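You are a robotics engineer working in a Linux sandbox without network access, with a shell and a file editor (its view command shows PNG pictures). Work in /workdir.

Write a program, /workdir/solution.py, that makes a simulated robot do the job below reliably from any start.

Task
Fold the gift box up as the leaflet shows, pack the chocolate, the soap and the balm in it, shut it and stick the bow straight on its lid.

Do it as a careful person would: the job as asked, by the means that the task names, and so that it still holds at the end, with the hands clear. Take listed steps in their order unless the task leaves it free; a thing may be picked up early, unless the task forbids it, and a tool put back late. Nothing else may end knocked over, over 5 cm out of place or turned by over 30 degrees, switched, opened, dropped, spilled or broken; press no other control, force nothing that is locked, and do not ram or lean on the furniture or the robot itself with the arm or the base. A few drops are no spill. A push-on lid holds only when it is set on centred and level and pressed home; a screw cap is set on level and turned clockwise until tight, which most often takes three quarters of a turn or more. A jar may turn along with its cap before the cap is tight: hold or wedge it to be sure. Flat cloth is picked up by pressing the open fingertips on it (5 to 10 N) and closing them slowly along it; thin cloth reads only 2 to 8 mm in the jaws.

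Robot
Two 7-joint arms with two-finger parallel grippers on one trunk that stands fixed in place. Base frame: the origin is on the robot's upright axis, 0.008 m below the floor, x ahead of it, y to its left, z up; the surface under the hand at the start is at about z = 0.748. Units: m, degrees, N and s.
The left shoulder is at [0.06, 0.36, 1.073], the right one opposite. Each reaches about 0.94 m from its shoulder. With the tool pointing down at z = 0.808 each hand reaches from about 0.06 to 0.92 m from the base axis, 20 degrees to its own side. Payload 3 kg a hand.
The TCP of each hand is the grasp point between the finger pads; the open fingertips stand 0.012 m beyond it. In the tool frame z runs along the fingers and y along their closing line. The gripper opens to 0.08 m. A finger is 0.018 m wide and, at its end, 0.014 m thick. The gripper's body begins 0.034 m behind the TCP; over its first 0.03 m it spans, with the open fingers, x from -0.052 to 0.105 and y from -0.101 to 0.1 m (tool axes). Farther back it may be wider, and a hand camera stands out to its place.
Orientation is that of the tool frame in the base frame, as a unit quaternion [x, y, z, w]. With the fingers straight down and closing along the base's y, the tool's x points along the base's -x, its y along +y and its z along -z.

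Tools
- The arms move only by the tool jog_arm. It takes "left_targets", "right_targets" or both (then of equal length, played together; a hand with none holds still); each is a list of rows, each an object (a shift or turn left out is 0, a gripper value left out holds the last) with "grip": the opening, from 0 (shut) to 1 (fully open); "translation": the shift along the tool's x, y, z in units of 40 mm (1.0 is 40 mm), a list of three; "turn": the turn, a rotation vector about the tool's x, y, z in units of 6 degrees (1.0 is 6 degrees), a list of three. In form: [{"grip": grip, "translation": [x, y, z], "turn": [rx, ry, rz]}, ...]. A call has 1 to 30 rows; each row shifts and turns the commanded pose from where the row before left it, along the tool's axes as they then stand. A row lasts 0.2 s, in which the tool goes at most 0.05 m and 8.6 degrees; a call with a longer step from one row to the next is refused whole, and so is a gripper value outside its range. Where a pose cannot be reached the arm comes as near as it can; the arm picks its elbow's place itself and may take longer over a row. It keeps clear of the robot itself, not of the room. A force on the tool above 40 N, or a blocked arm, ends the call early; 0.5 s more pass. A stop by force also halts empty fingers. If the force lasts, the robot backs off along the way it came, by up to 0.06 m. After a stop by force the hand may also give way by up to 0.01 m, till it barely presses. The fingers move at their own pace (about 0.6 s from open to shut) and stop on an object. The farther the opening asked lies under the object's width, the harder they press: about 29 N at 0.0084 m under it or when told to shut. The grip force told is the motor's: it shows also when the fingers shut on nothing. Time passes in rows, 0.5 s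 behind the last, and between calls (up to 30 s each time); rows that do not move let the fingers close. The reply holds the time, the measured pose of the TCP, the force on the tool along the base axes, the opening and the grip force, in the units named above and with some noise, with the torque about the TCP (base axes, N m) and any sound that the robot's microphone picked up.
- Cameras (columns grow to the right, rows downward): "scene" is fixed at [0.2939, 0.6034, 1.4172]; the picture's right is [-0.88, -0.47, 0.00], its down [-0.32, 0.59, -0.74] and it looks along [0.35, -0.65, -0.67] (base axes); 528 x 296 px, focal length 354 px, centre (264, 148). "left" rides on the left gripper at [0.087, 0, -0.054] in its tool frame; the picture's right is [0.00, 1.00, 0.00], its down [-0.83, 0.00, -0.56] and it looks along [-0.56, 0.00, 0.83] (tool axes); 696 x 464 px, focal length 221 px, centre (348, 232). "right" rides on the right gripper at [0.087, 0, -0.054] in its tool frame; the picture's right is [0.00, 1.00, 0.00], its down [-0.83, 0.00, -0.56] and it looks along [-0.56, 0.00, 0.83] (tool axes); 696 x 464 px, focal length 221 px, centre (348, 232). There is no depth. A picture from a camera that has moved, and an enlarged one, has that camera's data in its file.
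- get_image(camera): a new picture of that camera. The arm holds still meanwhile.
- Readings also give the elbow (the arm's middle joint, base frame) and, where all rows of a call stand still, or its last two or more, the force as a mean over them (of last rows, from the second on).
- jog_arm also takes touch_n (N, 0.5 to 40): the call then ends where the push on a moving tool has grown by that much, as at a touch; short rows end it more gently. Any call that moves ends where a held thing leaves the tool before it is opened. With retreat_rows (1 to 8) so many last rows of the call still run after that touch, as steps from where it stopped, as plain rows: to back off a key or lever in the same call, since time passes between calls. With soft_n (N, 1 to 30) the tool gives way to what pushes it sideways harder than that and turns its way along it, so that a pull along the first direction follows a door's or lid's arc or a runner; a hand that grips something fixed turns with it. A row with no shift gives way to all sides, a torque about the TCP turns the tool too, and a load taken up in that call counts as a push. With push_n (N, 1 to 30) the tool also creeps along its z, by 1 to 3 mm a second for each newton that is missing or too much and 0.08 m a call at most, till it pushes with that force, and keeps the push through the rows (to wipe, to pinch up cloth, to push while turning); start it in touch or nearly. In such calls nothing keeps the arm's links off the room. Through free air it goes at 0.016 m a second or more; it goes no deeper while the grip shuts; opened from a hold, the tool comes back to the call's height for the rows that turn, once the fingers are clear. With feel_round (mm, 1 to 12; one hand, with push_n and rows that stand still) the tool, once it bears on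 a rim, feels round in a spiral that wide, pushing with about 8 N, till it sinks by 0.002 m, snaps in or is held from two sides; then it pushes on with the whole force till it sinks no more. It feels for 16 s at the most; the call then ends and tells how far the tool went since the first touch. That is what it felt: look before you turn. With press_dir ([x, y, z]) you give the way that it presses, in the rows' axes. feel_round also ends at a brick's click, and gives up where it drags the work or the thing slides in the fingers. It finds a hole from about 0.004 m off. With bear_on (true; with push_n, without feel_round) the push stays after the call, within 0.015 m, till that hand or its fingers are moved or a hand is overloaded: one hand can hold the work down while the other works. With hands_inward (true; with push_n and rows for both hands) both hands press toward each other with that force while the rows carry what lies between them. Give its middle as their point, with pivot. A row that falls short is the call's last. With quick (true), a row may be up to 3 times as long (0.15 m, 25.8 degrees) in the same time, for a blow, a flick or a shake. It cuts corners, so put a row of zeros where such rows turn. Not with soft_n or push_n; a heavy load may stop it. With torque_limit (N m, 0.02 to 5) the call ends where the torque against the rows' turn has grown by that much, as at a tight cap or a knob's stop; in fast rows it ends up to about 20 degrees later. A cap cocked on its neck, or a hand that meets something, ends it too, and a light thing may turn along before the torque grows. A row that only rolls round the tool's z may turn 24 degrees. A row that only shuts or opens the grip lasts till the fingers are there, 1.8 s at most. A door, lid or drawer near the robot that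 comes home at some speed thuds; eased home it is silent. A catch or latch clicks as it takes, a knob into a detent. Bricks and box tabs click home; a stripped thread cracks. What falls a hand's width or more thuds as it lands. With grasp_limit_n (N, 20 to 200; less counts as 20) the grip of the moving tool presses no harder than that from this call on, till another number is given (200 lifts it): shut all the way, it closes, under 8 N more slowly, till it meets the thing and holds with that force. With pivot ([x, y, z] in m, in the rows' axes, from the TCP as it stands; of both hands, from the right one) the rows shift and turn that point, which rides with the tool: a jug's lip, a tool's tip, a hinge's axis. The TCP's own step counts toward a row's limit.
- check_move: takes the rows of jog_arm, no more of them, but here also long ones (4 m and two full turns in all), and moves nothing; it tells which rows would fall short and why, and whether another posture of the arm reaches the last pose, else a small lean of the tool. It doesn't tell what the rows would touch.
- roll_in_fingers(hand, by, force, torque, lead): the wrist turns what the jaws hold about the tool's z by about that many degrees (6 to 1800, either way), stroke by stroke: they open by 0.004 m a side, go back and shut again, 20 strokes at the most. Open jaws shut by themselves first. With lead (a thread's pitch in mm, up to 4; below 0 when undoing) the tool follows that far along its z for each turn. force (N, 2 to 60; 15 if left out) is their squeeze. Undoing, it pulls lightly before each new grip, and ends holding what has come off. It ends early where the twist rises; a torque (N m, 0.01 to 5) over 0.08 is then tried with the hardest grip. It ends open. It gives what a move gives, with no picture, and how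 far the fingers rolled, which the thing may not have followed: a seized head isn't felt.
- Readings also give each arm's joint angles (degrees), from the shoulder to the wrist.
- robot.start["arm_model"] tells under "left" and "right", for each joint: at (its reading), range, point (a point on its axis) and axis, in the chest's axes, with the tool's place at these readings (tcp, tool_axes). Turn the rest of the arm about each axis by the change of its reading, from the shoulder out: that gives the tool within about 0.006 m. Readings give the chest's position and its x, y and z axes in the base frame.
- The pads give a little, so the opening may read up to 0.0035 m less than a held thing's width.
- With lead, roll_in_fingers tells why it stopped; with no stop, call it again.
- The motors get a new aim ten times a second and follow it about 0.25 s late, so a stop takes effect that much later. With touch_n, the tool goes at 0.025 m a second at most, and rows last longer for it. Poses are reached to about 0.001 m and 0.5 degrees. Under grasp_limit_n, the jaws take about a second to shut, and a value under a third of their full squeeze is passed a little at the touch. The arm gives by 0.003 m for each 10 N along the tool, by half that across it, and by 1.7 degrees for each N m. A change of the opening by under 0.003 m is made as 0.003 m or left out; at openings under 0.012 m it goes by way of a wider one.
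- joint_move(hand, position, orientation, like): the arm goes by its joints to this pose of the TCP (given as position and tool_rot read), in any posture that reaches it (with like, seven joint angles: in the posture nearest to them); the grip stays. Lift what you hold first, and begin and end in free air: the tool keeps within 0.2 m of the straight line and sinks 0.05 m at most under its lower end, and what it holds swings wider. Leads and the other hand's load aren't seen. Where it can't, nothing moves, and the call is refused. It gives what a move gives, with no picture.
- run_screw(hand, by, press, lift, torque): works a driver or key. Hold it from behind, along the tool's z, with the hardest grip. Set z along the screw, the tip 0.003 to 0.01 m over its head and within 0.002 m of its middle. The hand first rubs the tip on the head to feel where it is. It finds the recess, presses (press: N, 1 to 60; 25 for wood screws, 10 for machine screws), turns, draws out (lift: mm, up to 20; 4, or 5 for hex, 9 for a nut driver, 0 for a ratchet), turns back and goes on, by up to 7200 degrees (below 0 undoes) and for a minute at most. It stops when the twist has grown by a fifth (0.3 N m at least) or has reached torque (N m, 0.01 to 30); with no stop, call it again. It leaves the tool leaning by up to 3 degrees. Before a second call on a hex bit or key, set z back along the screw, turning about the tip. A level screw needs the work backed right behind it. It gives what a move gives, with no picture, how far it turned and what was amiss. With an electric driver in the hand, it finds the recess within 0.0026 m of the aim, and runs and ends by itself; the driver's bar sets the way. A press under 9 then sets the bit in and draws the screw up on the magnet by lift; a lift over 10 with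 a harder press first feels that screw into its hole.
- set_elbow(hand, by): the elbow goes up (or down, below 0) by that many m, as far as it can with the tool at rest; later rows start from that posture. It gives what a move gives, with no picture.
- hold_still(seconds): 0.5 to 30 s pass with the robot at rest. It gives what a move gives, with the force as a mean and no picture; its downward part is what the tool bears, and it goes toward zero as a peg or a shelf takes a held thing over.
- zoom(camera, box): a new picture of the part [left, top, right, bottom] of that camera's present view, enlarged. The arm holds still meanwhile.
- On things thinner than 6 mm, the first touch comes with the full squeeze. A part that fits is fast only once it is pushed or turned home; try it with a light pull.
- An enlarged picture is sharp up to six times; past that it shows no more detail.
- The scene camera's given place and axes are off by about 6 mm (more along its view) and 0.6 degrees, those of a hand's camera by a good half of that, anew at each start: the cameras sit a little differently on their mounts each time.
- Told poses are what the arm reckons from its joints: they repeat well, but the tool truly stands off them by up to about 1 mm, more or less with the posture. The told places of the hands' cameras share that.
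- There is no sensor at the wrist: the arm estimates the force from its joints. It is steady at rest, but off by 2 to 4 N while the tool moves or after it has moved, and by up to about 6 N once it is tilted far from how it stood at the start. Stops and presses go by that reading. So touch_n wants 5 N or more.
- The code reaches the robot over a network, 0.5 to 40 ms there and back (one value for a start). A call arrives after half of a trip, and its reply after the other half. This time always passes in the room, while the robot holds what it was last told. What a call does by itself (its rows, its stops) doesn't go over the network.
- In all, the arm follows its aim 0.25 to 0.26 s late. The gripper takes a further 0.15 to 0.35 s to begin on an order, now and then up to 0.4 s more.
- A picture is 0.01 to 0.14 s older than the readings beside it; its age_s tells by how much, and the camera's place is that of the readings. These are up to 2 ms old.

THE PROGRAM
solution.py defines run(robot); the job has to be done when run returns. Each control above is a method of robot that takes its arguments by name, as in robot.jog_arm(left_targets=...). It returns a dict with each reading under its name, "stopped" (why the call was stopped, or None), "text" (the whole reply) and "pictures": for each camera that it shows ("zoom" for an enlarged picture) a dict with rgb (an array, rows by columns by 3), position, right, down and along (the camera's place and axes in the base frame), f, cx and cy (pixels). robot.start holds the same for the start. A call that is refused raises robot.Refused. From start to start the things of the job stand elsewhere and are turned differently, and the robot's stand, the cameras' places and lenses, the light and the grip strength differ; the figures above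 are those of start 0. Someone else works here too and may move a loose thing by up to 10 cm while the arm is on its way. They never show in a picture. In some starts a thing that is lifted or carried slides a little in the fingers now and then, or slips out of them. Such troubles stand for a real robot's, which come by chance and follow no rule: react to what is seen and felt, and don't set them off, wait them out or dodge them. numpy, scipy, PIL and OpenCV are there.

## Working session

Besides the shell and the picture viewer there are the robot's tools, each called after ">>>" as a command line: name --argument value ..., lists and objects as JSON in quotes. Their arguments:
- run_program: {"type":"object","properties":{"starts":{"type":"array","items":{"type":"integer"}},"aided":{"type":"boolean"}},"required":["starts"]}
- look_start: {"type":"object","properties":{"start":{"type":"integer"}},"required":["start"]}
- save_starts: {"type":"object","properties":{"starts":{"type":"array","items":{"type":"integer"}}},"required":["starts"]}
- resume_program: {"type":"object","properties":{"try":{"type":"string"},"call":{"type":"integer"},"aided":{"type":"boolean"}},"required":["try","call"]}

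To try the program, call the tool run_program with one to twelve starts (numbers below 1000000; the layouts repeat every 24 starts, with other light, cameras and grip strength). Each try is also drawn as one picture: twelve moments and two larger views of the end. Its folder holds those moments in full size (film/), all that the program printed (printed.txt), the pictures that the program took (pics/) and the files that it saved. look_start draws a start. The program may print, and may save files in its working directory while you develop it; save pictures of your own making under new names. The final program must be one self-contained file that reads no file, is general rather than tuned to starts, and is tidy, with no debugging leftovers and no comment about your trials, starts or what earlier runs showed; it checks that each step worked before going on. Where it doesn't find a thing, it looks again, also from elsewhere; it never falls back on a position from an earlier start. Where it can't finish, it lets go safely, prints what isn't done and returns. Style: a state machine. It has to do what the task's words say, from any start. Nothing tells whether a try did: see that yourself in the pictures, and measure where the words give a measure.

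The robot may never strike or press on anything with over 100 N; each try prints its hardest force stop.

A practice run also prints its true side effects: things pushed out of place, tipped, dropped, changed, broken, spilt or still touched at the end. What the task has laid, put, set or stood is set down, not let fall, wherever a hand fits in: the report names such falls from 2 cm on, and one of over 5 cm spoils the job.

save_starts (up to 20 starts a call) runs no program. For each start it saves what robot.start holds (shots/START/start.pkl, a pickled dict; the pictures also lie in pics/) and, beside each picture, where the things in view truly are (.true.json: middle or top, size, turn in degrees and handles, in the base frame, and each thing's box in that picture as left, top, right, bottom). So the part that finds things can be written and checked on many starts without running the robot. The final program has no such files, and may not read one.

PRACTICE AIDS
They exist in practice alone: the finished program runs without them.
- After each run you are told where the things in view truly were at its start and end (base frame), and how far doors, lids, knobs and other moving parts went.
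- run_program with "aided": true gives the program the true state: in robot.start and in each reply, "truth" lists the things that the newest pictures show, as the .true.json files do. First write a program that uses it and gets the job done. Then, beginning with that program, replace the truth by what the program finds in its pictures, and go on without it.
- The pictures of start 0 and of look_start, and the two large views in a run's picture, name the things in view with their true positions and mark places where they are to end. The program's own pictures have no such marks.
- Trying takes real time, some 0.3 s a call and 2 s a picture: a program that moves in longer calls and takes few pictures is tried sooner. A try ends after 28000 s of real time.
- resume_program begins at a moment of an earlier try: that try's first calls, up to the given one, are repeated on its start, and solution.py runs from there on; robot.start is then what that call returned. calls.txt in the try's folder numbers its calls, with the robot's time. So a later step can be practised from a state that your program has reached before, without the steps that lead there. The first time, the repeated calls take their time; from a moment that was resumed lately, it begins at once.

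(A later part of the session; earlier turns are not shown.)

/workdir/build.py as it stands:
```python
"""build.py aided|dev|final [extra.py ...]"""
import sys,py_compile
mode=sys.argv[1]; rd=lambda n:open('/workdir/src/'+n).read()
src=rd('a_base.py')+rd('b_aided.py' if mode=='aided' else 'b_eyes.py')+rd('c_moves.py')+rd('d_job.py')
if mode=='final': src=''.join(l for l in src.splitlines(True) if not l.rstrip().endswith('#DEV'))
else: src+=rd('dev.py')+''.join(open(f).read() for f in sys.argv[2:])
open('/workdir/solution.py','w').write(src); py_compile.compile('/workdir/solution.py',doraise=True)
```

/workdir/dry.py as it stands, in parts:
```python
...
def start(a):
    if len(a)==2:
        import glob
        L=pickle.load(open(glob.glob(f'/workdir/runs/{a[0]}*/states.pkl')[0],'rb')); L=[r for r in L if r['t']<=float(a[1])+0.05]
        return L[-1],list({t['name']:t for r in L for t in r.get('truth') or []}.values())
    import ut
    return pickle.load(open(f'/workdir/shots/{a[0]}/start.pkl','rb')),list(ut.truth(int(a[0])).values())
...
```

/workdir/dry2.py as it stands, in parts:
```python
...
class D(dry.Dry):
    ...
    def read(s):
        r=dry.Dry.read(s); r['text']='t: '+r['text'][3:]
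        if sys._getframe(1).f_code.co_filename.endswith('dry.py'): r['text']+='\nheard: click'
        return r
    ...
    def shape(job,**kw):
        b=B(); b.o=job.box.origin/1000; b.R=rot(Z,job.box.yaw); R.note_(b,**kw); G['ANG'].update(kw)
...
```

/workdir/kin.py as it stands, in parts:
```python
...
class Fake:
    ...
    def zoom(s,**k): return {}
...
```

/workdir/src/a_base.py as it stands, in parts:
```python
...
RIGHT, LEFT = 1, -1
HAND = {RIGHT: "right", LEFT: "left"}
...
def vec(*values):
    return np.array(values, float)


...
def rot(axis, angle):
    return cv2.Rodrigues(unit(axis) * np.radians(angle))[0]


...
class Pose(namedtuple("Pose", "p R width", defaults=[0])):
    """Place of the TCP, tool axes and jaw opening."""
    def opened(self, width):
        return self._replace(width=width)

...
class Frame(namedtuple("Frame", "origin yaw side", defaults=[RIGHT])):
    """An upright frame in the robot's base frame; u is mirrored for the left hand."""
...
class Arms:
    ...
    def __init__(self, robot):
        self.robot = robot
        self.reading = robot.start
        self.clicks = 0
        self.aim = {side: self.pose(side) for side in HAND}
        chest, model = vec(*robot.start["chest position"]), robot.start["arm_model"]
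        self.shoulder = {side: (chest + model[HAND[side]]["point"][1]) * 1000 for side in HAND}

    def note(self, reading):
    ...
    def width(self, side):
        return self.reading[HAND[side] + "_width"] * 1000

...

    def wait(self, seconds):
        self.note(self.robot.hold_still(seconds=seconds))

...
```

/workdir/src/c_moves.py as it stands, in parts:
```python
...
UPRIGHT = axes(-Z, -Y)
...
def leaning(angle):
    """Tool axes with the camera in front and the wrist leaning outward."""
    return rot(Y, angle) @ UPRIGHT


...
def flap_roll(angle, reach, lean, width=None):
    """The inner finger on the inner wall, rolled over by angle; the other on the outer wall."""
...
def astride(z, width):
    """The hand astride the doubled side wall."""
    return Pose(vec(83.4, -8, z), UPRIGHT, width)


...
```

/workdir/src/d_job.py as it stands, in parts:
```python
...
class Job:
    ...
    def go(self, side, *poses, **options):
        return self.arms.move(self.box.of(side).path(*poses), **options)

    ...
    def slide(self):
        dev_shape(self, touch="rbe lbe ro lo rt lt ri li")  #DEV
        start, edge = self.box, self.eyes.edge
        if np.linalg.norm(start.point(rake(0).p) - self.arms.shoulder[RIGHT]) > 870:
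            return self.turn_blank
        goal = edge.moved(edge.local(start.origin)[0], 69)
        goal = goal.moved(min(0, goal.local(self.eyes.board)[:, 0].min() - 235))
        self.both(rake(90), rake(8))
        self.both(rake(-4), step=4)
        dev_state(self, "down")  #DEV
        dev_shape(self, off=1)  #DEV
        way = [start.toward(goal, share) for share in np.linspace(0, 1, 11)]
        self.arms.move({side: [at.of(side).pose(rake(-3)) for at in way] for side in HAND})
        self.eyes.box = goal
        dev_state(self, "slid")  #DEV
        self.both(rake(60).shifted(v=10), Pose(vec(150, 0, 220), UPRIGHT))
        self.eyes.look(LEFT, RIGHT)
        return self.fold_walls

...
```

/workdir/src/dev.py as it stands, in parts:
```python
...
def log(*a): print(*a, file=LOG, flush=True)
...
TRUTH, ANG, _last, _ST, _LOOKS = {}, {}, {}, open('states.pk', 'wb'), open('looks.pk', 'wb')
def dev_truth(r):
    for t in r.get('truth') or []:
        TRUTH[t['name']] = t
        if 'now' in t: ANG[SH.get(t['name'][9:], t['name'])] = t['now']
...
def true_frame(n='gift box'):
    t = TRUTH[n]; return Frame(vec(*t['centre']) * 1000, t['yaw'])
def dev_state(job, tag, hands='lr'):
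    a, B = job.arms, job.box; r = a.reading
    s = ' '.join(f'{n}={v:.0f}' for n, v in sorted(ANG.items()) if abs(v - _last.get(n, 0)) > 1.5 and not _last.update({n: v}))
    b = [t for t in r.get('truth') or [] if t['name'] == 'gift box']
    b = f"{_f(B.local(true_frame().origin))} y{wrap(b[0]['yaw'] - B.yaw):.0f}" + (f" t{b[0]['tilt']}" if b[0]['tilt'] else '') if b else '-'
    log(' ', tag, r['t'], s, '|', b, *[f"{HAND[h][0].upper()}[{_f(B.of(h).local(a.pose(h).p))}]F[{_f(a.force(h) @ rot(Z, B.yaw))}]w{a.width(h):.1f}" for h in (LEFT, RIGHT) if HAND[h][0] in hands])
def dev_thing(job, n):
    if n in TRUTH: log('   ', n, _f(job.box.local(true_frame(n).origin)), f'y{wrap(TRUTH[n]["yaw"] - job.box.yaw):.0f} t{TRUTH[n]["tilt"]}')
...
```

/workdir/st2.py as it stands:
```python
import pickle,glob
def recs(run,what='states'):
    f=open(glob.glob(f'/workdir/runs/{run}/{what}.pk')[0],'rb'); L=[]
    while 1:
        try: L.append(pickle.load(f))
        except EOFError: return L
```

>>> run_program --starts '[2,7,13,19]' --aided true

```text
start 2: the program ran to its end; ended at 495 s after 307 calls; force stops 0; side effects: none; picture: runs/057_start2/film.png
truly, at the start (base frame, m): gift box middle [0.564, 0.259, 0.732], turned -102.0 degrees; chocolate middle [0.559, -0.088, 0.747], turned -95.0 degrees; gift box inside top [0.568, 0.258, 0.733], turned -102.0 degrees; soap middle [0.551, -0.001, 0.748], turned -95.0 degrees; balm middle [0.646, -0.009, 0.747], turned -95.0 degrees; bow middle [0.715, -0.088, 0.75], turned -95.0 degrees; gift box front wall middle [0.48, 0.277, 0.732], turned to 0.0 degrees (shut 90.0, open 0.0); gift box left front ear middle [0.504, 0.382, 0.732], turned to -0.0 degrees (shut 90.0, open 0.0); gift box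 left outer wall middle [0.588, 0.372, 0.732], turned to -0.0 degrees (shut 90.0, open 0.0); gift box left wall top middle [0.595, 0.404, 0.732], turned to 0.0 degrees (shut 90.0, open 0.0); gift box right front ear middle [0.459, 0.171, 0.732], turned to -0.0 degrees (shut 90.0, open 0.0); gift box left inner wall middle [0.602, 0.435, 0.732], turned to 0.0 degrees (shut 90.0, open 0.0); gift box back wall middle [0.648, 0.24, 0.732], turned to -0.0 degrees (shut 90.0, open 0.0); gift box left back ear middle [0.669, 0.347, 0.732], turned to 0.0 degrees (shut 90.0, open 0.0); gift box right outer wall middle [0.539, 0.145, 0.732], turned to -0.0 degrees (shut 90.0, open 0.0); gift box right wall top middle [0.533, 0.114, 0.732], turned to 0.0 degrees (shut 90.0, open 0.0)
truly, at the end (base frame, m): bow middle [0.565, 0.198, 0.802], turned -81.0 degrees; gift box right wall top middle [0.575, 0.138, 0.792], turned to 88.4 degrees (shut 90.0, open 0.0); gift box lid middle [0.563, 0.221, 0.79], turned to 91.5 degrees (shut 90.0, open 0.0); gift box right lid wing middle [0.574, 0.143, 0.767], turned to 89.0 degrees (shut 90.0, open 0.0); gift box right inner wall middle [0.575, 0.141, 0.762], turned to 91.0 degrees (shut 90.0, open 0.0); gift box right outer wall middle [0.576, 0.135, 0.762], turned to 89.6 degrees (shut 90.0, open 0.0); gift box front wall middle [0.507, 0.212, 0.761], turned to 89.4 degrees (shut 90.0, open 0.0); gift box tuck flap middle [0.509, 0.212, 0.761], turned to 88.0 degrees (shut 90.0, open 0.0); gift box back wall middle [0.617, 0.229, 0.762], turned to 90.7 degrees (shut 90.0, open 0.0); gift box left wall top middle [0.55, 0.303, 0.792], turned to 90.0 degrees (shut 90.0, open 0.0); gift box left lid wing middle [0.55, 0.298, 0.767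], turned to 88.3 degrees (shut 90.0, open 0.0); gift box left inner wall middle [0.55, 0.301, 0.762], turned to 90.0 degrees (shut 90.0, open 0.0); gift box left outer wall middle [0.549, 0.305, 0.762], turned to 89.6 degrees (shut 90.0, open 0.0); gift board middle [0.632, -0.052, 0.735], turned -95.0 degrees
truly, parts that move: gift box front wall turns from 90 (shut) to 0 (open) degrees: 0 at the start, -3.4 to 90.6 on the way, 89.4 at the end; gift box left front ear turns from 90 (shut) to 0 (open) degrees: -0 at the start, -0 to 137.3 on the way, 89.5 at the end; gift box left outer wall turns from 90 (shut) to 0 (open) degrees: -0 at the start, -0.8 to 90.4 on the way, 89.6 at the end; gift box left wall top turns from 90 (shut) to 0 (open) degrees: 0 at the start, 0 to 103.8 on the way, 90 at the end; gift box right front ear turns from 90 (shut) to 0 (open) degrees: -0 at the start, -0 to 137.1 on the way, 89.5 at the end; gift box left inner wall turns from 90 (shut) to 0 (open) degrees: 0 at the start, 0 to 103.3 on the way, 90 at the end; gift box back wall turns from 90 (shut) to 0 (open) degrees: -0 at the start, -0.8 to 139.9 on the way, 90.7 at the end; gift box left back ear turns from 90 (shut) to 0 (open) degrees: 0 at the start, -1.2 to 142.8 on the way, 89.5 at the end

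start 7: the program ran to its end; ended at 157 s after 86 calls; force stops 1, the hardest at 64 N; side effects: gift box front is still touched; gift box right inner is still touched; gift box right roll is still touched; picture: runs/057_start7/film.png
truly, at the start (base frame, m): gift box middle [0.611, 0.29, 0.739], turned -119.0 degrees; chocolate middle [0.579, -0.146, 0.754], turned -94.0 degrees; gift box inside top [0.615, 0.288, 0.74], turned -119.0 degrees; soap middle [0.57, -0.059, 0.755], turned -94.0 degrees; balm middle [0.665, -0.065, 0.754], turned -94.0 degrees; bow middle [0.735, -0.143, 0.757], turned -94.0 degrees; gift box front wall middle [0.537, 0.332, 0.739], turned to 0.0 degrees (shut 90.0, open 0.0); gift box right front ear middle [0.485, 0.237, 0.739], turned to -0.0 degrees (shut 90.0, open 0.0); gift box left front ear middle [0.591, 0.425, 0.739], turned to -0.0 degrees (shut 90.0, open 0.0); gift box right outer wall middle [0.554, 0.189, 0.739], turned to -0.0 degrees (shut 90.0, open 0.0); gift box right wall top middle [0.538, 0.161, 0.739], turned to 0.0 degrees (shut 90.0, open 0.0); gift box left outer wall middle [0.668, 0.391, 0.739], turned to -0.0 degrees (shut 90.0, open 0.0); gift box back wall middle [0.686, 0.247, 0.739], turned to -0.0 degrees (shut 90.0, open 0.0); gift box right inner wall middle [0.523, 0.133, 0.739], turned to 0.0 degrees (shut 90.0, open 0.0); gift board middle [0.652, -0.107, 0.742], turned -94.0 degrees; gift box left wall top middle [0.684, 0.419, 0.739], turned to 0.0 degrees (shut 90.0, open 0.0)
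truly, at the end (base frame, m): gift box middle [0.577, 0.24, 0.739], turned -83.0 degrees; chocolate middle [0.579, -0.146, 0.754], turned -94.0 degrees; gift box inside top [0.581, 0.24, 0.74], turned -83.0 degrees; soap middle [0.567, -0.042, 0.755], turned -94.0 degrees; balm middle [0.665, -0.065, 0.754], turned -94.0 degrees; bow middle [0.735, -0.143, 0.757], turned -94.0 degrees; gift box right inner wall middle [0.586, 0.167, 0.77], turned to 67.0 degrees (shut 90.0, open 0.0); gift box right outer wall middle [0.587, 0.154, 0.769], turned to 89.3 degrees (shut 90.0, open 0.0); gift box right front ear middle [0.556, 0.153, 0.767], turned to 89.5 degrees (shut 90.0, open 0.0); gift box right wall top middle [0.587, 0.157, 0.798], turned to 97.1 degrees (shut 90.0, open 0.0); gift box right back ear middle [0.621, 0.161, 0.769], turned to 89.4 degrees (shut 90.0, open 0.0); gift box left front ear middle [0.508, 0.34, 0.767], turned to 0.0 degrees (shut 90.0, open 0.0); gift box front wall middle [0.521, 0.233, 0.768], turned to 89.4 degrees (shut 90.0, open 0.0); gift box left outer wall middle [0.562, 0.355, 0.739], turned to 0.7 degrees (shut 90.0, open 0.0); gift box back wall middle [0.635, 0.247, 0.769], turned to 85.4 degrees (shut 90.0, open 0.0); gift box right lid wing middle [0.643, 0.147, 0.854], turned to 1.4 degrees (shut 90.0, open 0.0)
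truly, parts that move: gift box front wall turns from 90 (shut) to 0 (open) degrees: 0 at the start, -4 to 89.9 on the way, 89.4 at the end; gift box right front ear turns from 90 (shut) to 0 (open) degrees: -0 at the start, -0 to 137.6 on the way, 89.5 at the end; gift box left front ear turns from 90 (shut) to 0 (open) degrees: -0 at the start, -0 to -0 on the way, 0 at the end; gift box right outer wall turns from 90 (shut) to 0 (open) degrees: -0 at the start, -1.3 to 90.4 on the way, 89.3 at the end; gift box right wall top turns from 90 (shut) to 0 (open) degrees: 0 at the start, -0.1 to 99.8 on the way, 97.1 at the end; gift box left outer wall turns from 90 (shut) to 0 (open) degrees: -0 at the start, -1 to 1.3 on the way, 0.7 at the end; gift box back wall turns from 90 (shut) to 0 (open) degrees: -0 at the start, -1 to 140.5 on the way, 85.4 at the end; gift box right inner wall turns from 90 (shut) to 0 (open) degrees: 0 at the start, -0.1 to 68.2 on the way, 67 at the end
lock_side stopped in row 1 (right hand): the force on the tool passed its limit at 64 N (the readings are from after the stop); the commanded pose is now the me

start 13: the program ran to its end; ended at 170 s after 94 calls; force stops 1, the hardest at 55 N; side effects: gift box front is still touched; gift box right inner is still touched; gift box right roll is still touched; picture: runs/057_start13/film.png
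truly, at the start (base frame, m): gift box middle [0.629, 0.231, 0.743], turned -62.0 degrees; chocolate middle [0.596, -0.168, 0.758], turned -96.0 degrees; gift box inside top [0.633, 0.232, 0.744], turned -62.0 degrees; soap middle [0.591, -0.081, 0.759], turned -96.0 degrees; balm middle [0.685, -0.091, 0.758], turned -96.0 degrees; bow middle [0.752, -0.172, 0.761], turned -96.0 degrees; gift box front wall middle [0.554, 0.19, 0.743], turned to 0.0 degrees (shut 90.0, open 0.0); gift box left front ear middle [0.504, 0.286, 0.743], turned to 0.0 degrees (shut 90.0, open 0.0); gift box left outer wall middle [0.575, 0.333, 0.743], turned to 0.0 degrees (shut 90.0, open 0.0); gift board middle [0.671, -0.133, 0.746], turned -96.0 degrees; gift box left wall top middle [0.559, 0.361, 0.743], turned to -0.0 degrees (shut 90.0, open 0.0); gift box left inner wall middle [0.544, 0.389, 0.743], turned to 0.0 degrees (shut 90.0, open 0.0); gift box right front ear middle [0.606, 0.095, 0.743], turned to -0.0 degrees (shut 90.0, open 0.0); gift box back wall middle [0.705, 0.271, 0.743], turned to -0.0 degrees (shut 90.0, open 0.0); gift box left back ear middle [0.653, 0.366, 0.743], turned to 0.0 degrees (shut 90.0, open 0.0); gift box right outer wall middle [0.684, 0.128, 0.743], turned to 0.0 degrees (shut 90.0, open 0.0)
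truly, at the end (base frame, m): gift box middle [0.578, 0.217, 0.743], turned -84.0 degrees; chocolate middle [0.596, -0.168, 0.758], turned -96.0 degrees; gift box inside top [0.582, 0.218, 0.744], turned -84.0 degrees; soap middle [0.591, -0.071, 0.759], turned -94.0 degrees; balm middle [0.685, -0.091, 0.758], turned -96.0 degrees; bow middle [0.752, -0.172, 0.761], turned -96.0 degrees; gift box right outer wall middle [0.587, 0.131, 0.773], turned to 89.2 degrees (shut 90.0, open 0.0); gift box right inner wall middle [0.586, 0.144, 0.774], turned to 71.0 degrees (shut 90.0, open 0.0); gift box right front ear middle [0.555, 0.131, 0.772], turned to 89.5 degrees (shut 90.0, open 0.0); gift box right wall top middle [0.587, 0.134, 0.803], turned to 93.1 degrees (shut 90.0, open 0.0); gift box right back ear middle [0.62, 0.138, 0.773], turned to 89.4 degrees (shut 90.0, open 0.0); gift box left front ear middle [0.511, 0.319, 0.771], turned to 0.0 degrees (shut 90.0, open 0.0); gift box front wall middle [0.522, 0.211, 0.772], turned to 89.0 degrees (shut 90.0, open 0.0); gift box left outer wall middle [0.566, 0.333, 0.743], turned to 0.6 degrees (shut 90.0, open 0.0); gift box back wall middle [0.636, 0.223, 0.773], turned to 85.4 degrees (shut 90.0, open 0.0); gift box right lid wing middle [0.642, 0.123, 0.859], turned to 1.5 degrees (shut 90.0, open 0.0)
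truly, parts that move: gift box front wall turns from 90 (shut) to 0 (open) degrees: 0 at the start, -4.6 to 89.7 on the way, 89 at the end; gift box left front ear turns from 90 (shut) to 0 (open) degrees: 0 at the start, 0 to 0 on the way, 0 at the end; gift box left outer wall turns from 90 (shut) to 0 (open) degrees: 0 at the start, 0 to 0.8 on the way, 0.6 at the end; gift box left wall top turns from 90 (shut) to 0 (open) degrees: -0 at the start, -0 to -0 on the way, -0 at the end; gift box left inner wall turns from 90 (shut) to 0 (open) degrees: 0 at the start, 0 to 0 on the way, 0 at the end; gift box right front ear turns from 90 (shut) to 0 (open) degrees: -0 at the start, -0 to 135.6 on the way, 89.5 at the end; gift box back wall turns from 90 (shut) to 0 (open) degrees: -0 at the start, -0.9 to 140.8 on the way, 85.4 at the end; gift box left back ear turns from 90 (shut) to 0 (open) degrees: 0 at the start, -1.2 to 0.9 on the way, -1.2 at the end
lock_side stopped in row 1 (right hand): the force on the tool passed its limit at 55 N (the readings are from after the stop); the commanded pose is now the me

start 19: the program ran to its end; ended at 239 s after 144 calls; force stops 0; side effects: gift box front is still touched; picture: runs/057_start19/film.png
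truly, at the start (base frame, m): gift box middle [0.6, 0.074, 0.739], turned -84.0 degrees; chocolate middle [0.636, -0.328, 0.754], turned -71.0 degrees; gift box inside top [0.604, 0.075, 0.74], turned -84.0 degrees; soap middle [0.594, -0.251, 0.755], turned -71.0 degrees; balm middle [0.684, -0.221, 0.754], turned -71.0 degrees; bow middle [0.779, -0.266, 0.757], turned -71.0 degrees; gift box front wall middle [0.515, 0.065, 0.739], turned to 0.0 degrees (shut 90.0, open 0.0); gift box left front ear middle [0.505, 0.173, 0.739], turned to -0.0 degrees (shut 90.0, open 0.0); gift box left outer wall middle [0.588, 0.19, 0.739], turned to -0.0 degrees (shut 90.0, open 0.0); gift box left wall top middle [0.584, 0.222, 0.739], turned to 0.0 degrees (shut 90.0, open 0.0); gift box back wall middle [0.686, 0.083, 0.739], turned to -0.0 degrees (shut 90.0, open 0.0); gift box right front ear middle [0.528, -0.042, 0.739], turned to -0.0 degrees (shut 90.0, open 0.0); gift box left inner wall middle [0.581, 0.254, 0.739], turned to 0.0 degrees (shut 90.0, open 0.0); gift box left back ear middle [0.673, 0.191, 0.739], turned to 0.0 degrees (shut 90.0, open 0.0); gift box right outer wall middle [0.612, -0.041, 0.739], turned to -0.0 degrees (shut 90.0, open 0.0); gift box right wall top middle [0.616, -0.073, 0.739], turned to 0.0 degrees (shut 90.0, open 0.0)
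truly, at the end (base frame, m): gift box middle [0.569, 0.041, 0.739], turned -89.0 degrees; chocolate middle [0.636, -0.328, 0.754], turned -71.0 degrees; gift box inside top [0.573, 0.041, 0.74], turned -89.0 degrees; soap middle [0.594, -0.251, 0.755], turned -71.0 degrees; balm middle [0.684, -0.221, 0.754], turned -71.0 degrees; bow middle [0.779, -0.266, 0.757], turned -71.0 degrees; gift box front wall middle [0.513, 0.04, 0.768], turned to 89.6 degrees (shut 90.0, open 0.0); gift box right inner wall middle [0.571, -0.04, 0.769], turned to 91.0 degrees (shut 90.0, open 0.0); gift box right wall top middle [0.571, -0.043, 0.799], turned to 88.3 degrees (shut 90.0, open 0.0); gift box right outer wall middle [0.571, -0.045, 0.769], turned to 89.5 degrees (shut 90.0, open 0.0); gift box right back ear middle [0.603, -0.042, 0.768], turned to 89.5 degrees (shut 90.0, open 0.0); gift box back wall middle [0.626, 0.042, 0.769], turned to 88.7 degrees (shut 90.0, open 0.0); gift box right lid wing middle [0.622, -0.059, 0.855], turned to 1.4 degrees (shut 90.0, open 0.0); gift box left lid wing middle [0.619, 0.141, 0.855], turned to -1.3 degrees (shut 90.0, open 0.0); gift box lid middle [0.62, 0.041, 0.853], turned to 7.9 degrees (shut 90.0, open 0.0); gift box left wall top middle [0.567, 0.164, 0.787], turned to 58.5 degrees (shut 90.0, open 0.0)
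truly, parts that move: gift box front wall turns from 90 (shut) to 0 (open) degrees: 0 at the start, -3.7 to 90 on the way, 89.6 at the end; gift box left front ear turns from 90 (shut) to 0 (open) degrees: -0 at the start, -0 to 136.8 on the way, 89.5 at the end; gift box left outer wall turns from 90 (shut) to 0 (open) degrees: -0 at the start, -1.2 to 90.4 on the way, 89.3 at the end; gift box left wall top turns from 90 (shut) to 0 (open) degrees: 0 at the start, 0 to 103.8 on the way, 58.5 at the end; gift box back wall turns from 90 (shut) to 0 (open) degrees: -0 at the start, -0.8 to 141 on the way, 88.7 at the end; gift box right front ear turns from 90 (shut) to 0 (open) degrees: -0 at the start, -0 to 137.5 on the way, 89.5 at the end; gift box left inner wall turns from 90 (shut) to 0 (open) degrees: 0 at the start, 0 to 75.8 on the way, 74.1 at the end; gift box left back ear turns from 90 (shut) to 0 (open) degrees: 0 at the start, -1.2 to 141.9 on the way, 89.5 at the end
lock_side the side wall's tabs did not click home
```

```bash
cd /workdir; grep -v "^  look" runs/057_start2/log.txt | sed -n '4,200p' | cut -c1-150
```

```text
  slid 10.3  | 5,8,0 y-0 L[153,69,13]F[3,3,5]w0.0 R[154,68,12]F[3,3,3]w0.0
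fold_walls 12.0
  low 26.0 f=14 | 0,1,0 y0 L[-61,-102,13]F[-1,0,1]w1.8
  wing 32.6 f=-3 | 1,-2,191 y0 t19 R[118,174,128]F[1,1,-1]w1.8
  lid 42.0 b=50 f=15 lid=27 | 1,2,61 y0 t1
  b141 57.0 b=140 lid=7 rbe=-3 | 3,-1,47 y-1 t14 L[-63,-99,86]F[1,-4,0]w1.8 R[118,-32,135]F[-1,4,-1]w1.8
  b 62.8 b=76 f=1 lid=12 rbe=-1 | 1,0,20 y-1 t15
  f90 70.8 f=91 | 1,-2,0 y0 L[-62,-56,50]F[0,-3,6]w1.8
  f 75.1 f=50 | 0,0,0 y1
hold_front 75.1
  pinch 88.9  | 0,0,0 y0 L[60,-87,36]F[2,0,1]w1.8
fold_ears 90.6
  fe 100.2 f=89 rfe=137 | 0,0,0 y0 R[80,-29,43]F[3,1,0]w0.0
  open 106.7 b=83 rbe=70 rfe=80 | 0,0,0 y0 R[112,52,41]F[1,0,-1]w36.1
  nip 107.9 b=81 rbe=89 | 0,0,0 y0 R[98,52,42]F[1,0,0]w32.9
  nip 109.1 b=84 rbe=116 | 0,0,0 y0 R[87,51,41]F[1,1,-1]w26.0
  nip 110.3 b=87 lid=10 rbe=136 | 0,0,0 y0 R[76,50,40]F[2,0,0]w22.3
  nip 111.6 lid=7 rbe=144 rw=-2 | 0,0,0 y0 R[76,51,41]F[1,1,1]w17.5
  be 119.1  | 0,0,0 y0 R[76,51,41]F[2,0,1]w17.5
  ears 121.1 rbe=85 | 0,0,0 y0
raise_side 121.1
  scoop 126.1 b=74 lid=9 ri=9 ro=18 rt=10 | -2,3,0 y1
  raised 132.4 rbe=89 rfe=86 ri=1 ro=88 rt=1 | -1,1,0 y0
  back 138.3 b=83 lid=12 rbe=85 ro=43 rw=2 | 0,0,0 y0
lock_side 138.3
  105 144.7 rbe=90 rfe=90 ri=23 ro=90 rt=77 | 0,0,0 y0 R[73,-7,60]F[0,-1,3]w38.4
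  shut 151.1 ri=103 | -1,0,0 y1 R[83,-8,36]F[0,-2,0]w6.4
  seat 152.6 ri=92 rt=87 | 0,0,0 y1 R[83,-7,26]F[1,0,3]w9.0
   ! 153.8 heard: click, click
  z22 155.3 b=87 | 0,0,0 y1 R[82,-7,26]F[1,-3,8]w20.0
  done 157.4 lid=10 | 0,0,0 y0
hold_front 163.4
  pinch 176.9  | 1,0,0 y0 R[60,-56,47]F[0,0,0]w1.8
fold_ears 178.0
  fe 187.6 lfe=137 | 0,1,0 y0 L[81,-29,43]F[2,2,-2]w0.0
  open 193.8 lbe=69 lfe=80 lw=-3 | 0,1,0 y0 L[112,51,42]F[3,-1,-1]w36.1
  nip 195.0 lbe=89 | 0,1,0 y0 L[98,51,41]F[2,0,-2]w32.9
  nip 196.2 lbe=116 | 1,1,0 y0 L[87,50,42]F[2,0,-2]w26.0
  nip 197.5 b=89 lbe=136 | 0,1,0 y0 L[76,49,41]F[3,2,-1]w22.3
  nip 198.7 lbe=143 | 0,1,0 y0 L[76,52,41]F[3,0,-2]w19.3
  be 206.2  | 0,1,0 y0 L[76,52,41]F[3,0,-2]w19.3
  ears 208.1 lbe=84 lw=-2 | 0,1,0 y0
raise_side 208.1
  scoop 212.9 li=10 lo=18 lt=10 | 0,2,0 y-1
  raised 219.2 lfe=90 li=1 lo=90 lt=4 | -1,0,0 y0
lock_side 219.2
  105 225.4 lbe=90 li=10 lt=90 | 1,0,0 y0 L[73,-8,61]F[3,0,0]w37.7
   ! 231.1 stopped in row 1 (left hand): the held thing left the tool; the commanded pose is now the 
  shut 232.6 li=103 lt=72 | -1,0,0 y0 L[83,-7,37]F[1,-1,5]w9.0
   ! 234.1 heard: click, click
  seat 234.1 li=90 lt=89 | 0,0,0 y0 L[82,-7,26]F[1,-2,4]w9.2
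  z22 236.8  | 0,0,0 y0 L[82,-7,26]F[0,-3,12]w20.2
  done 239.5  | 0,0,0 y0
fold_tuck 239.5
  pinch 251.7  | 0,0,0 y0 L[45,32,214]F[1,0,0]w1.8
  fold 258.6 lid=-53 tuck=108 | 0,0,0 y0 L[45,110,151]F[-1,1,2]w1.8
  off 263.6 lid=-29 tuck=60 | 0,0,0 y0
pick_gift 272.4
  chocolate 283.5  | 0,0,0 y0 R[292,-42,24]F[0,0,0]w41.4
pack_gift 284.4
  down 291.0  | 0,0,0 y0 R[-30,4,29]F[1,0,0]w41.4
    chocolate -31,5,9 y0 t0
pick_gift 293.3
make_room 296.7
pick_gift 301.9
  soap 311.5  | 0,0,0 y0 R[209,-32,24]F[0,0,1]w53.1
pack_gift 312.4
  down 316.9  | 0,0,0 y0 R[24,-11,29]F[0,0,2]w53.1
    soap 24,-21,10 y1 t0
pick_gift 319.3
  balm 327.6  | 0,0,0 y0 R[243,54,25]F[1,1,2]w44.4
pack_gift 328.7
  down 333.6 lid=-33 | 1,1,0 y0 R[28,28,32]F[0,0,1]w44.4
    balm 28,28,9 y0 t0
fold_wings 337.7
  pinch 350.4 lid=-29 | 0,0,0 y0 L[117,94,126]F[3,2,0]w1.8 R[116,94,126]F[1,-1,0]w1.8
  fold 358.7 lid=-39 lw=10 rw=100 | 0,-1,0 y0 R[70,75,144]F[1,0,3]w1.8
  fold 368.4 lw=101 rw=35 | -1,-2,0 y0 L[71,76,144]F[-3,-1,2]w1.8
  off 376.3 lid=-22 lw=52 rw=52 | 0,-1,0 y0
insert_wings 376.3
  pre 384.7  | 0,0,0 y0
  in 386.8 lid=-24 lw=107 rw=113 | 2,-2,0 y0 L[72,82,153]F[2,4,-1]w49.9 R[73,82,154]F[3,-1,0]w49.9
  roll 394.7 lid=48 lw=104 | 3,-4,0 y1 L[63,-29,115]F[2,2,0]w56.6 R[62,-29,115]F[0,-1,3]w55.4
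  down 404.7 lw=88 rw=89 | 5,-4,0 y2 L[91,-49,78]F[3,1,1]w56.4 R[90,-49,78]F[0,1,1]w58.2
  off 408.1 lid=50 | 5,-4,0 y2
shut 408.1
  cup 430.8 b=91 lid=66 tuck=109 | 1,2,0 y0 R[-30,-41,93]F[0,1,1]w32.9
  p168 433.5 lid=75 tuck=101 | 0,-4,0 y1 R[-30,-65,78]F[0,3,2]w45.1
  p176 434.5 lid=84 tuck=95 | 0,-4,0 y1 R[-30,-67,65]F[0,3,2]w45.3
  p180 435.3 lid=88 tuck=91 | 0,-4,0 y1 R[-30,-68,58]F[1,2,3]w45.1
  p182 436.0 lid=90 tuck=90 | 0,-4,0 y1 R[-30,-67,55]F[0,1,3]w45.1
  off 447.6  | 0,-4,0 y1
pick_gift 455.2
  bow 464.1  | 0,0,0 y0 R[328,104,24]F[1,0,0]w46.0
stick_bow 465.0
  touch 469.6  | 0,0,0 y0 R[22,0,76]F[1,-1,0]w46.0
    bow 22,0,70 y0 t1
  press 470.5  | -1,1,0 y0 R[21,0,76]F[3,-3,6]w46.0
  pull 475.3  | -1,1,0 y0 R[21,0,86]F[0,-1,-1]w46.0
    bow 21,1,80 y0 t2
  press 477.4  | -1,1,0 y0 R[21,1,76]F[3,-2,11]w46.0
  pull 482.3  | -1,1,0 y0 R[22,0,86]F[0,1,-2]w46.0
    bow 22,0,80 y0 t2
  press 484.8  | -1,1,0 y0 R[21,1,76]F[4,-5,15]w46.0
  pull 489.8  | -1,1,0 y0 R[21,0,86]F[0,1,-1]w46.0
    bow 21,1,80 y0 t2
  end 494.7  | 0,0,0 y0
```

```bash
cd /workdir && for s in 7 13; do grep -v "^  look" runs/057_start$s/log.txt | tail -9 | cut -c1-150; done; grep -v "^  look" runs/057_start19/log.txt | grep -A11 "^lock_side" | cut -c1-150
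```

```text
  raised 134.1 rbe=89 rfe=85 ri=1 ro=88 rt=1 | -2,1,0 y0
  back 141.3 b=84 lid=10 rbe=86 rw=1 | 0,0,0 y0
lock_side 141.3
  105 148.2 rbe=91 rfe=90 ri=14 ro=90 rt=86 | 0,0,0 y0 R[74,-7,61]F[4,3,1]w37.6
  shut 154.5 b=86 rbe=90 ri=66 rt=99 | 0,-1,0 y0 R[81,-7,40]F[-1,2,5]w14.4
  seat 156.0 ri=68 rt=96 | 0,-1,0 y0 R[80,-7,40]F[5,-6,24]w14.4
   ! 157.1 stopped in row 1 (right hand): the force on the tool passed its limit at 64 N (the reading
SETBACK stopped in row 1 (right hand): the force on the tool passed its limit at 64 N (the readings are from after the stop); the commanded pose is no
  last 157.1  | 0,0,0 y0 L[59,-57,47]F[1,0,0]w2.0 R[80,-8,26]F[-1,2,-1]w20.8
  back 152.5 b=84 lid=11 rbe=85 | 0,0,0 y0
lock_side 152.5
  105 159.6 rbe=92 rfe=90 ri=13 ro=90 rt=88 | 0,0,0 y0 R[73,-8,60]F[1,-1,2]w37.5
   ! 165.4 stopped in row 1 (right hand): the held thing left the tool; the commanded pose is now the
  shut 166.9 b=86 rbe=89 ri=69 rt=97 | 1,-1,0 y0 R[81,-8,38]F[-4,-1,3]w14.9
  seat 168.4 ri=73 rt=93 | 1,-1,0 y0 R[80,-8,37]F[0,-5,21]w14.6
   ! 169.4 stopped in row 1 (right hand): the force on the tool passed its limit at 55 N (the reading
SETBACK stopped in row 1 (right hand): the force on the tool passed its limit at 55 N (the readings are from after the stop); the commanded pose is no
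  last 169.4 ri=71 | 0,0,0 y0 L[60,-56,47]F[3,3,0]w1.9 R[80,-8,27]F[-2,-1,2]w26.2
lock_side 133.9
  105 140.2 rbe=91 rfe=90 ri=12 ro=90 rt=86 | 1,-1,0 y0 R[73,-7,62]F[2,-1,3]w38.7
  shut 146.4 ri=104 rt=77 | 1,-1,0 y0 R[84,-7,37]F[2,-1,3]w6.6
   ! 148.0 heard: click, click
  seat 148.0 rbe=90 ri=91 rt=88 | 1,-1,0 y0 R[83,-7,27]F[3,-3,6]w9.3
  z22 150.7 b=87 | 1,-1,0 y0 R[82,-7,27]F[2,-3,10]w20.3
  done 152.6  | 1,-1,0 y0
hold_front 157.9
  pinch 171.2  | 0,0,0 y0 R[60,-56,47]F[0,-1,-1]w1.9
fold_ears 172.3
  fe 181.8 lfe=137 | 0,0,0 y0 L[80,-29,43]F[-1,1,-1]w0.0
  open 188.0 lbe=68 lfe=79 lw=-3 | 0,0,0 y0 L[111,52,42]F[1,0,-1]w36.0
--
lock_side 213.2
  105 219.4 lbe=90 li=10 lo=90 lt=91 | 0,-1,0 y0 L[73,-7,60]F[0,-2,2]w37.8
  shut 225.5 li=71 lt=95 | -2,-1,0 y0 L[81,-8,36]F[4,-3,4]w14.7
  seat 227.0 li=76 lt=91 | -2,-1,0 y0 L[81,-8,36]F[1,-11,26]w14.6
  z22 229.7 li=74 lt=93 | -2,-1,0 y0 L[82,-8,26]F[2,-6,10]w21.0
  z22 231.9  | -2,-1,0 y0 L[82,-8,26]F[1,-6,10]w21.0
  z19 234.1  | -2,-1,0 y0 L[82,-8,26]F[2,-8,17]w21.0
  z16 236.3  | -2,-1,0 y0 L[82,-8,26]F[0,-9,24]w21.0
  done 238.9 lw=-1 | -2,-2,0 y0
SETBACK the side wall's tabs did not click home
  last 238.9  | 0,0,0 y0 L[198,-27,170]F[0,-1,0]w39.8 R[60,-56,46]F[0,-1,7]w1.9
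```

```bash
cd /workdir && python3 - <<'E'
import st2,numpy as np,cv2
last=None
for r in st2.recs('057_start7'):
    for t in r.get('truth') or []:
        if t['name']=='soap':
            if last and np.abs(np.array(t['centre'])-last).max()>0.0015: print(r['t'],t['centre'],r['right_position'])
            last=t['centre']
L=st2.recs('057_start2','looks'); print([(l['state'],l['what']) for l in L[-6:]])
dec=lambda v:cv2.imdecode(v['rgb'],1)[...,::-1]
cv2.imwrite('tmp/m.png',np.hstack([dec(L[-2]['views'][0]),dec(L[-1]['views'][1])]))
E
grep -n "" runs/057_start2/calls.txt | tail -24 | cut -c1-100; ls runs/004_start0/pics/*zoom.png | wc -l
```

```text
126.2 [0.567, -0.043, 0.754] [0.5695, 0.019, 0.7618]
[('shut', 'box'), ('pick_gift', 'box'), ('pick_gift', 'bow'), ('pick_gift', 'bow'), ('pick_gift', 'bow'), ('stick_bow', 'box')]
284:284 458.4 s get_image
285:285 459.8 s jog_arm
286:286 459.8 s get_image
287:287 460.7 s jog_arm
288:288 460.7 s get_image
289:289 462.4 s jog_arm
290:290 464.1 s jog_arm
291:291 465.0 s jog_arm
292:292 468.1 s jog_arm
293:293 469.6 s jog_arm
294:294 470.5 s jog_arm
295:295 474.0 s hold_still
296:296 475.3 s jog_arm
297:297 477.4 s jog_arm
298:298 480.9 s hold_still
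299:299 482.3 s jog_arm
300:300 484.8 s jog_arm
301:301 488.3 s hold_still
302:302 489.8 s jog_arm
303:303 491.5 s jog_arm
304:304 492.8 s jog_arm
305:305 494.7 s jog_arm
306:306 494.7 s get_image
307:307 494.7 s get_image
19
```

View /workdir/tmp/m.png

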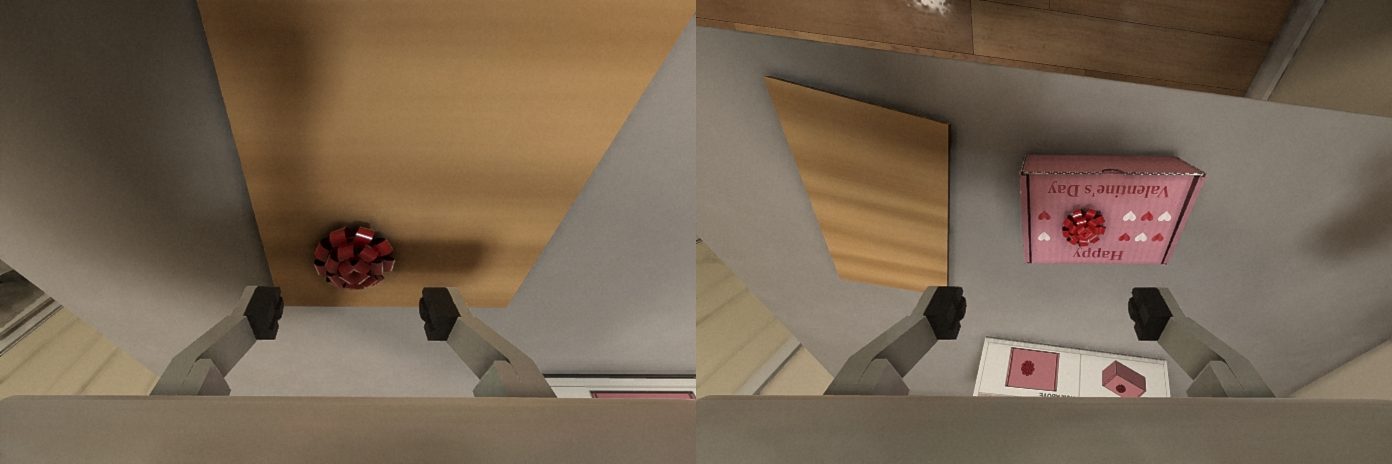

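```bash
cd /workdir && python3 - <<'E'
import glob,cv2,numpy as np
fs=sorted(glob.glob('runs/004_start0/pics/*zoom.png'))+sorted(glob.glob('runs/005_start1/pics/*zoom.png'))
T=[cv2.putText(cv2.resize(cv2.imread(f),(170,113)),f[7]+f[-13:-8],(2,14),0,0.5,(0,255,0),1) for f in fs]
while len(T)%7: T.append(T[0]*0)
cv2.imwrite('tmp/m.png',np.vstack([np.hstack(T[i:i+7]) for i in range(0,len(T),7)]))
E
```

```text
(no output)
```

View /workdir/tmp/m.png

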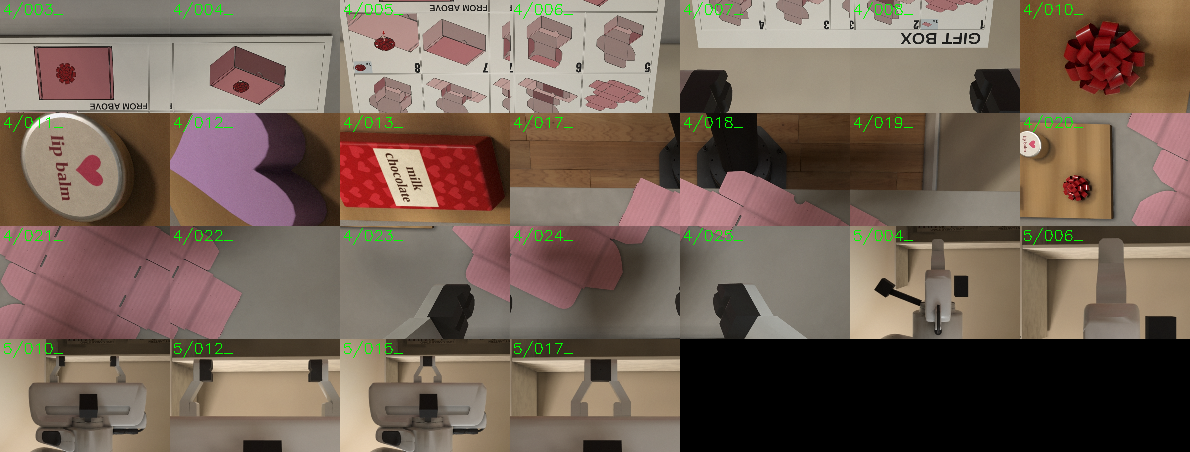

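```bash
cd /workdir && python3 - <<'E'
import cv2,numpy as np
g=lambda n:cv2.imread(f'runs/004_start0/pics/{n}_zoom.png')[::-1,::-1]
cv2.imwrite('tmp/m.png',np.hstack([g('005')[:,330:],g('003')[:,150:620],g('010')[:,100:600]]))
E
```

```text
(no output)
```

View /workdir/tmp/m.png

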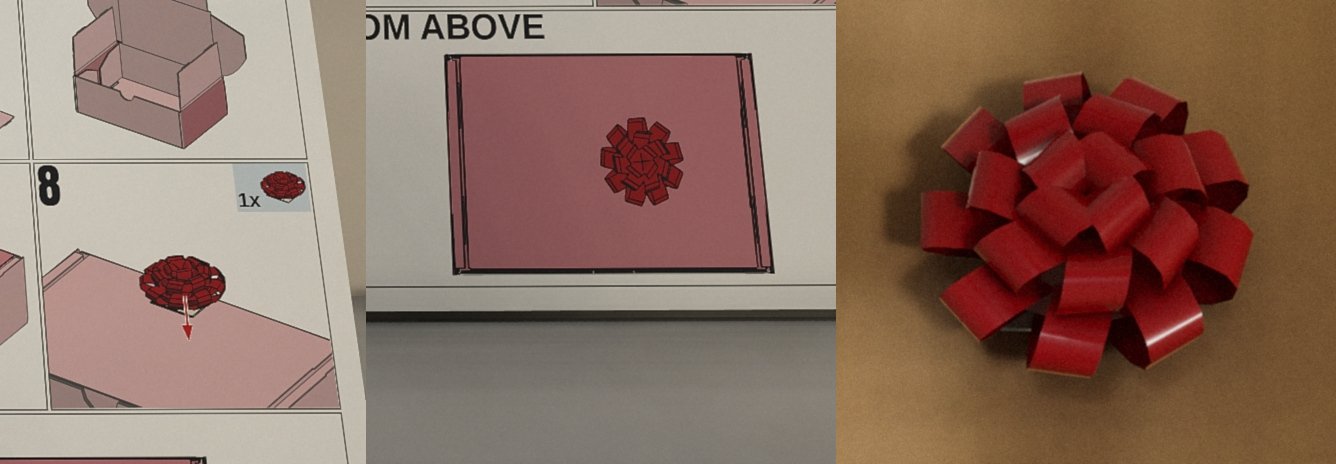

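```bash
cd /workdir && ls runs/057_start2/film; python3 - <<'E'
import st2,cv2
R=st2.recs('057_start2')
for t in R[-1]['truth']:
    if t['name'] in('bow','gift box lid','gift box tuck flap'): print(t)
print([k for k in R[-1]]); print(R[-6]['text'][-500:])
a=cv2.imread('runs/057_start2/film.png'); print(a.shape); cv2.imwrite('tmp/m.png',a[int(a.shape[0]*0.58):])
E
```

```text
00_0s.png
01_24s.png
02_57s.png
03_82s.png
04_107s.png
05_143s.png
06_169s.png
07_208s.png
08_260s.png
09_322s.png
10_405s.png
11_495s.png
{'name': 'bow', 'centre': [0.565, 0.198, 0.802], 'size': [0.047, 0.047, 0.022], 'yaw': -81.0, 'tilt': 2, 'foot_top_z': [0.79, 0.814]}
{'name': 'gift box lid', 'centre': [0.563, 0.221, 0.79], 'moves': 'turns', 'axis': [0.15, -0.99, 0.0], 'pivot': [0.617, 0.229, 0.792], 'now': 91.5, 'shut_open': [90.0, 0.0]}
{'name': 'gift box tuck flap', 'centre': [0.509, 0.212, 0.761], 'handles': [[0.509, 0.212, 0.741]], 'moves': 'turns', 'axis': [0.15, -0.99, 0.0], 'pivot': [0.509, 0.212, 0.787], 'now': 88.0, 'shut_open': [90.0, 0.0]}
['stopped', 'text', 't', 'left_position', 'left_tool_rot', 'left_force', 'left_torque', 'left_width', 'left_grasp_force', 'left_joint angles', 'left_elbow', 'right_position', 'right_tool_rot', 'right_force', 'right_torque', 'right_width', 'right_grasp_force', 'right_joint angles', 'right_elbow', "right joints allow a turn about the tool's z of", 'chest position', 'chest axes', 'truth']
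177, 0.5221, 1.3309]
right_position: [0.5648, 0.1983, 0.8076]
right_tool_rot: [-0.078, 0.997, 0.0, 0.0]
right_force: [-4.3, -4.3, 14.7]
right_torque: [-0.19, -0.01, -0.13]
right_width: 0.046
right_grasp_force: 17.8
right_joint angles: [11.9, 78.7, 65.3, 66.6, -68.9, 72.6, 63.8]
right_elbow: [0.354, -0.2208, 1.1011]
right joints allow a turn about the tool's z of: [50.0, -270.0]
chest position: [-0.0005, -0.0002, 1.073]
chest axes: [[1.0, 0.0, 0.0004], [0.0, 1.0, 0.0002], [-0.0004, -0.0002, 1.0]]
(1000, 1280, 3)
```

View /workdir/tmp/m.png

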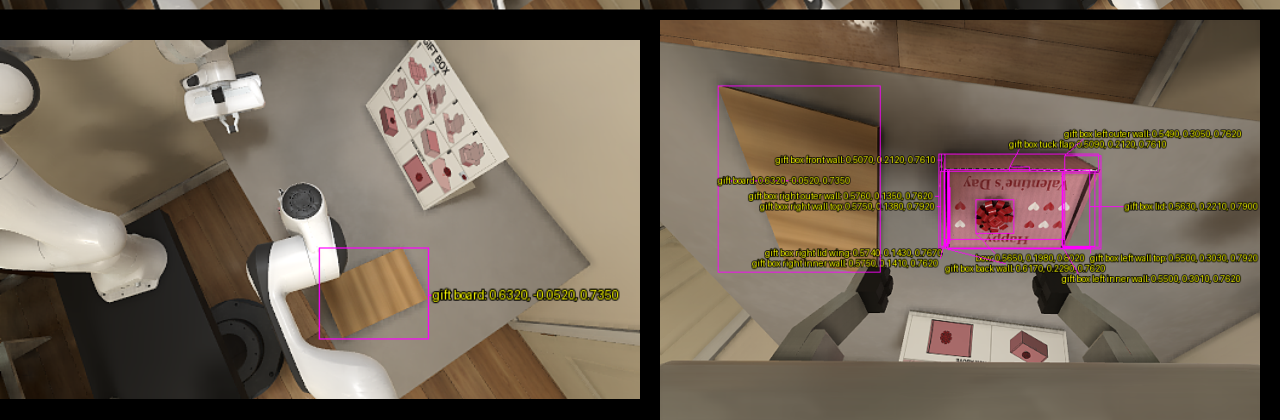

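```bash
cd /workdir && python3 - <<'E'
p='src/a_base.py'; s=open(p).read()
s=s.replace('''        chest, model = vec(*robot.start["chest position"]), robot.start["arm_model"]
        self.shoulder = {side: (chest + model[HAND[side]]["point"][1]) * 1000 for side in HAND}
''','')
s=s.replace('''    def wait(self, seconds):''','''    def shoulder(self, side):
        joint = self.robot.start["arm_model"][HAND[side]]["point"][1]
        return (vec(*self.reading["chest position"]) + joint) * 1000

    def wait(self, seconds):''')
open(p,'w').write(s)
p='src/d_job.py'; s=open(p).read()
s=s.replace("self.arms.shoulder[RIGHT]","self.arms.shoulder(RIGHT)")
open(p,'w').write(s)
E
cat > tmp/x1.py <<'E'

class Eyes:
    def __init__(s, robot, arms): s.box = None
def dev_begin(job, state):
    a = job.arms; t = a.reading['t']; dev_truth(a.reading); dev_truth(a.robot.get_image(camera='right'))
    def bow():
        job.eyes.box = Frame(vec(562, 220.5, 732), -81); a.aim[RIGHT] = a.aim[RIGHT].opened(0)
        P = lambda z, w=0, u=20, yaw=0: Pose(vec(u, 0, z), rot(Z, yaw) @ rot(X, 2) @ UPRIGHT, w)
        def pull(tag):
            job.go(RIGHT, P(82), step=3); dev_state(job, 'pull ' + tag, 'r'); dev_thing(job, 'bow')
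        for z in (63, 59):
            job.go(RIGHT, P(z), step=2); a.wait(4); dev_state(job, 'press', 'r'); pull(str(z))
        job.go(RIGHT, P(72), step=2); job.go(RIGHT, P(75, 70)); job.go(RIGHT, P(110, 70)); job.go(RIGHT, P(110))
        job.go(RIGHT, P(85), step=2); a.wait(4); dev_state(job, 'top', 'r'); job.go(RIGHT, P(110)); job.go(RIGHT, P(110, 70)); job.go(RIGHT, P(76, 70), step=10)
        dev_thing(job, 'bow')
        job.go(RIGHT, P(76, 70, 0), step=2); dev_state(job, 'push', 'r'); dev_thing(job, 'bow'); log(TRUTH['gift box lid'])
    def roll():
        job.eyes.box = true_frame(); a.aim[LEFT] = a.aim[LEFT].opened(0); side = RIGHT; dev_state(job, 'begin')
        for stage in ((120, 33, 15), (135, 35, 11), (150, 39, 6), (160, 43, 2)):
            job.go(side, flap_roll(*stage)); dev_state(job, str(stage[0]), 'r')
        for i in range(5):
            job.go(side, astride(30, 0)); dev_state(job, 'shut', 'r')
            for k in range(3):
                if a.width(side) > 8: a.wait(1.5); dev_state(job, 'wait', 'r')
            log(a.reading['right_grasp_force'])
            if a.width(side) < 8: break
            job.go(side, Pose(astride(32, 0).p, leaning(-3))); dev_state(job, 'lean', 'r')
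            if a.width(side) < 8: break
            job.go(side, astride(30, 22))
        else: return
        job.go(side, astride(25, 9), step=2.5); dev_state(job, 'seat', 'r')
        job.go(side, astride(22, 20)); dev_state(job, 'z22', 'r')
    return bow if t > 400 else roll
E
python3 build.py aided tmp/x1.py; grep " 148.2 s" runs/057_start7/calls.txt; grep " 159.6 s" runs/057_start13/calls.txt
```

```text
77 148.2 s jog_arm
84 159.6 s jog_arm
```

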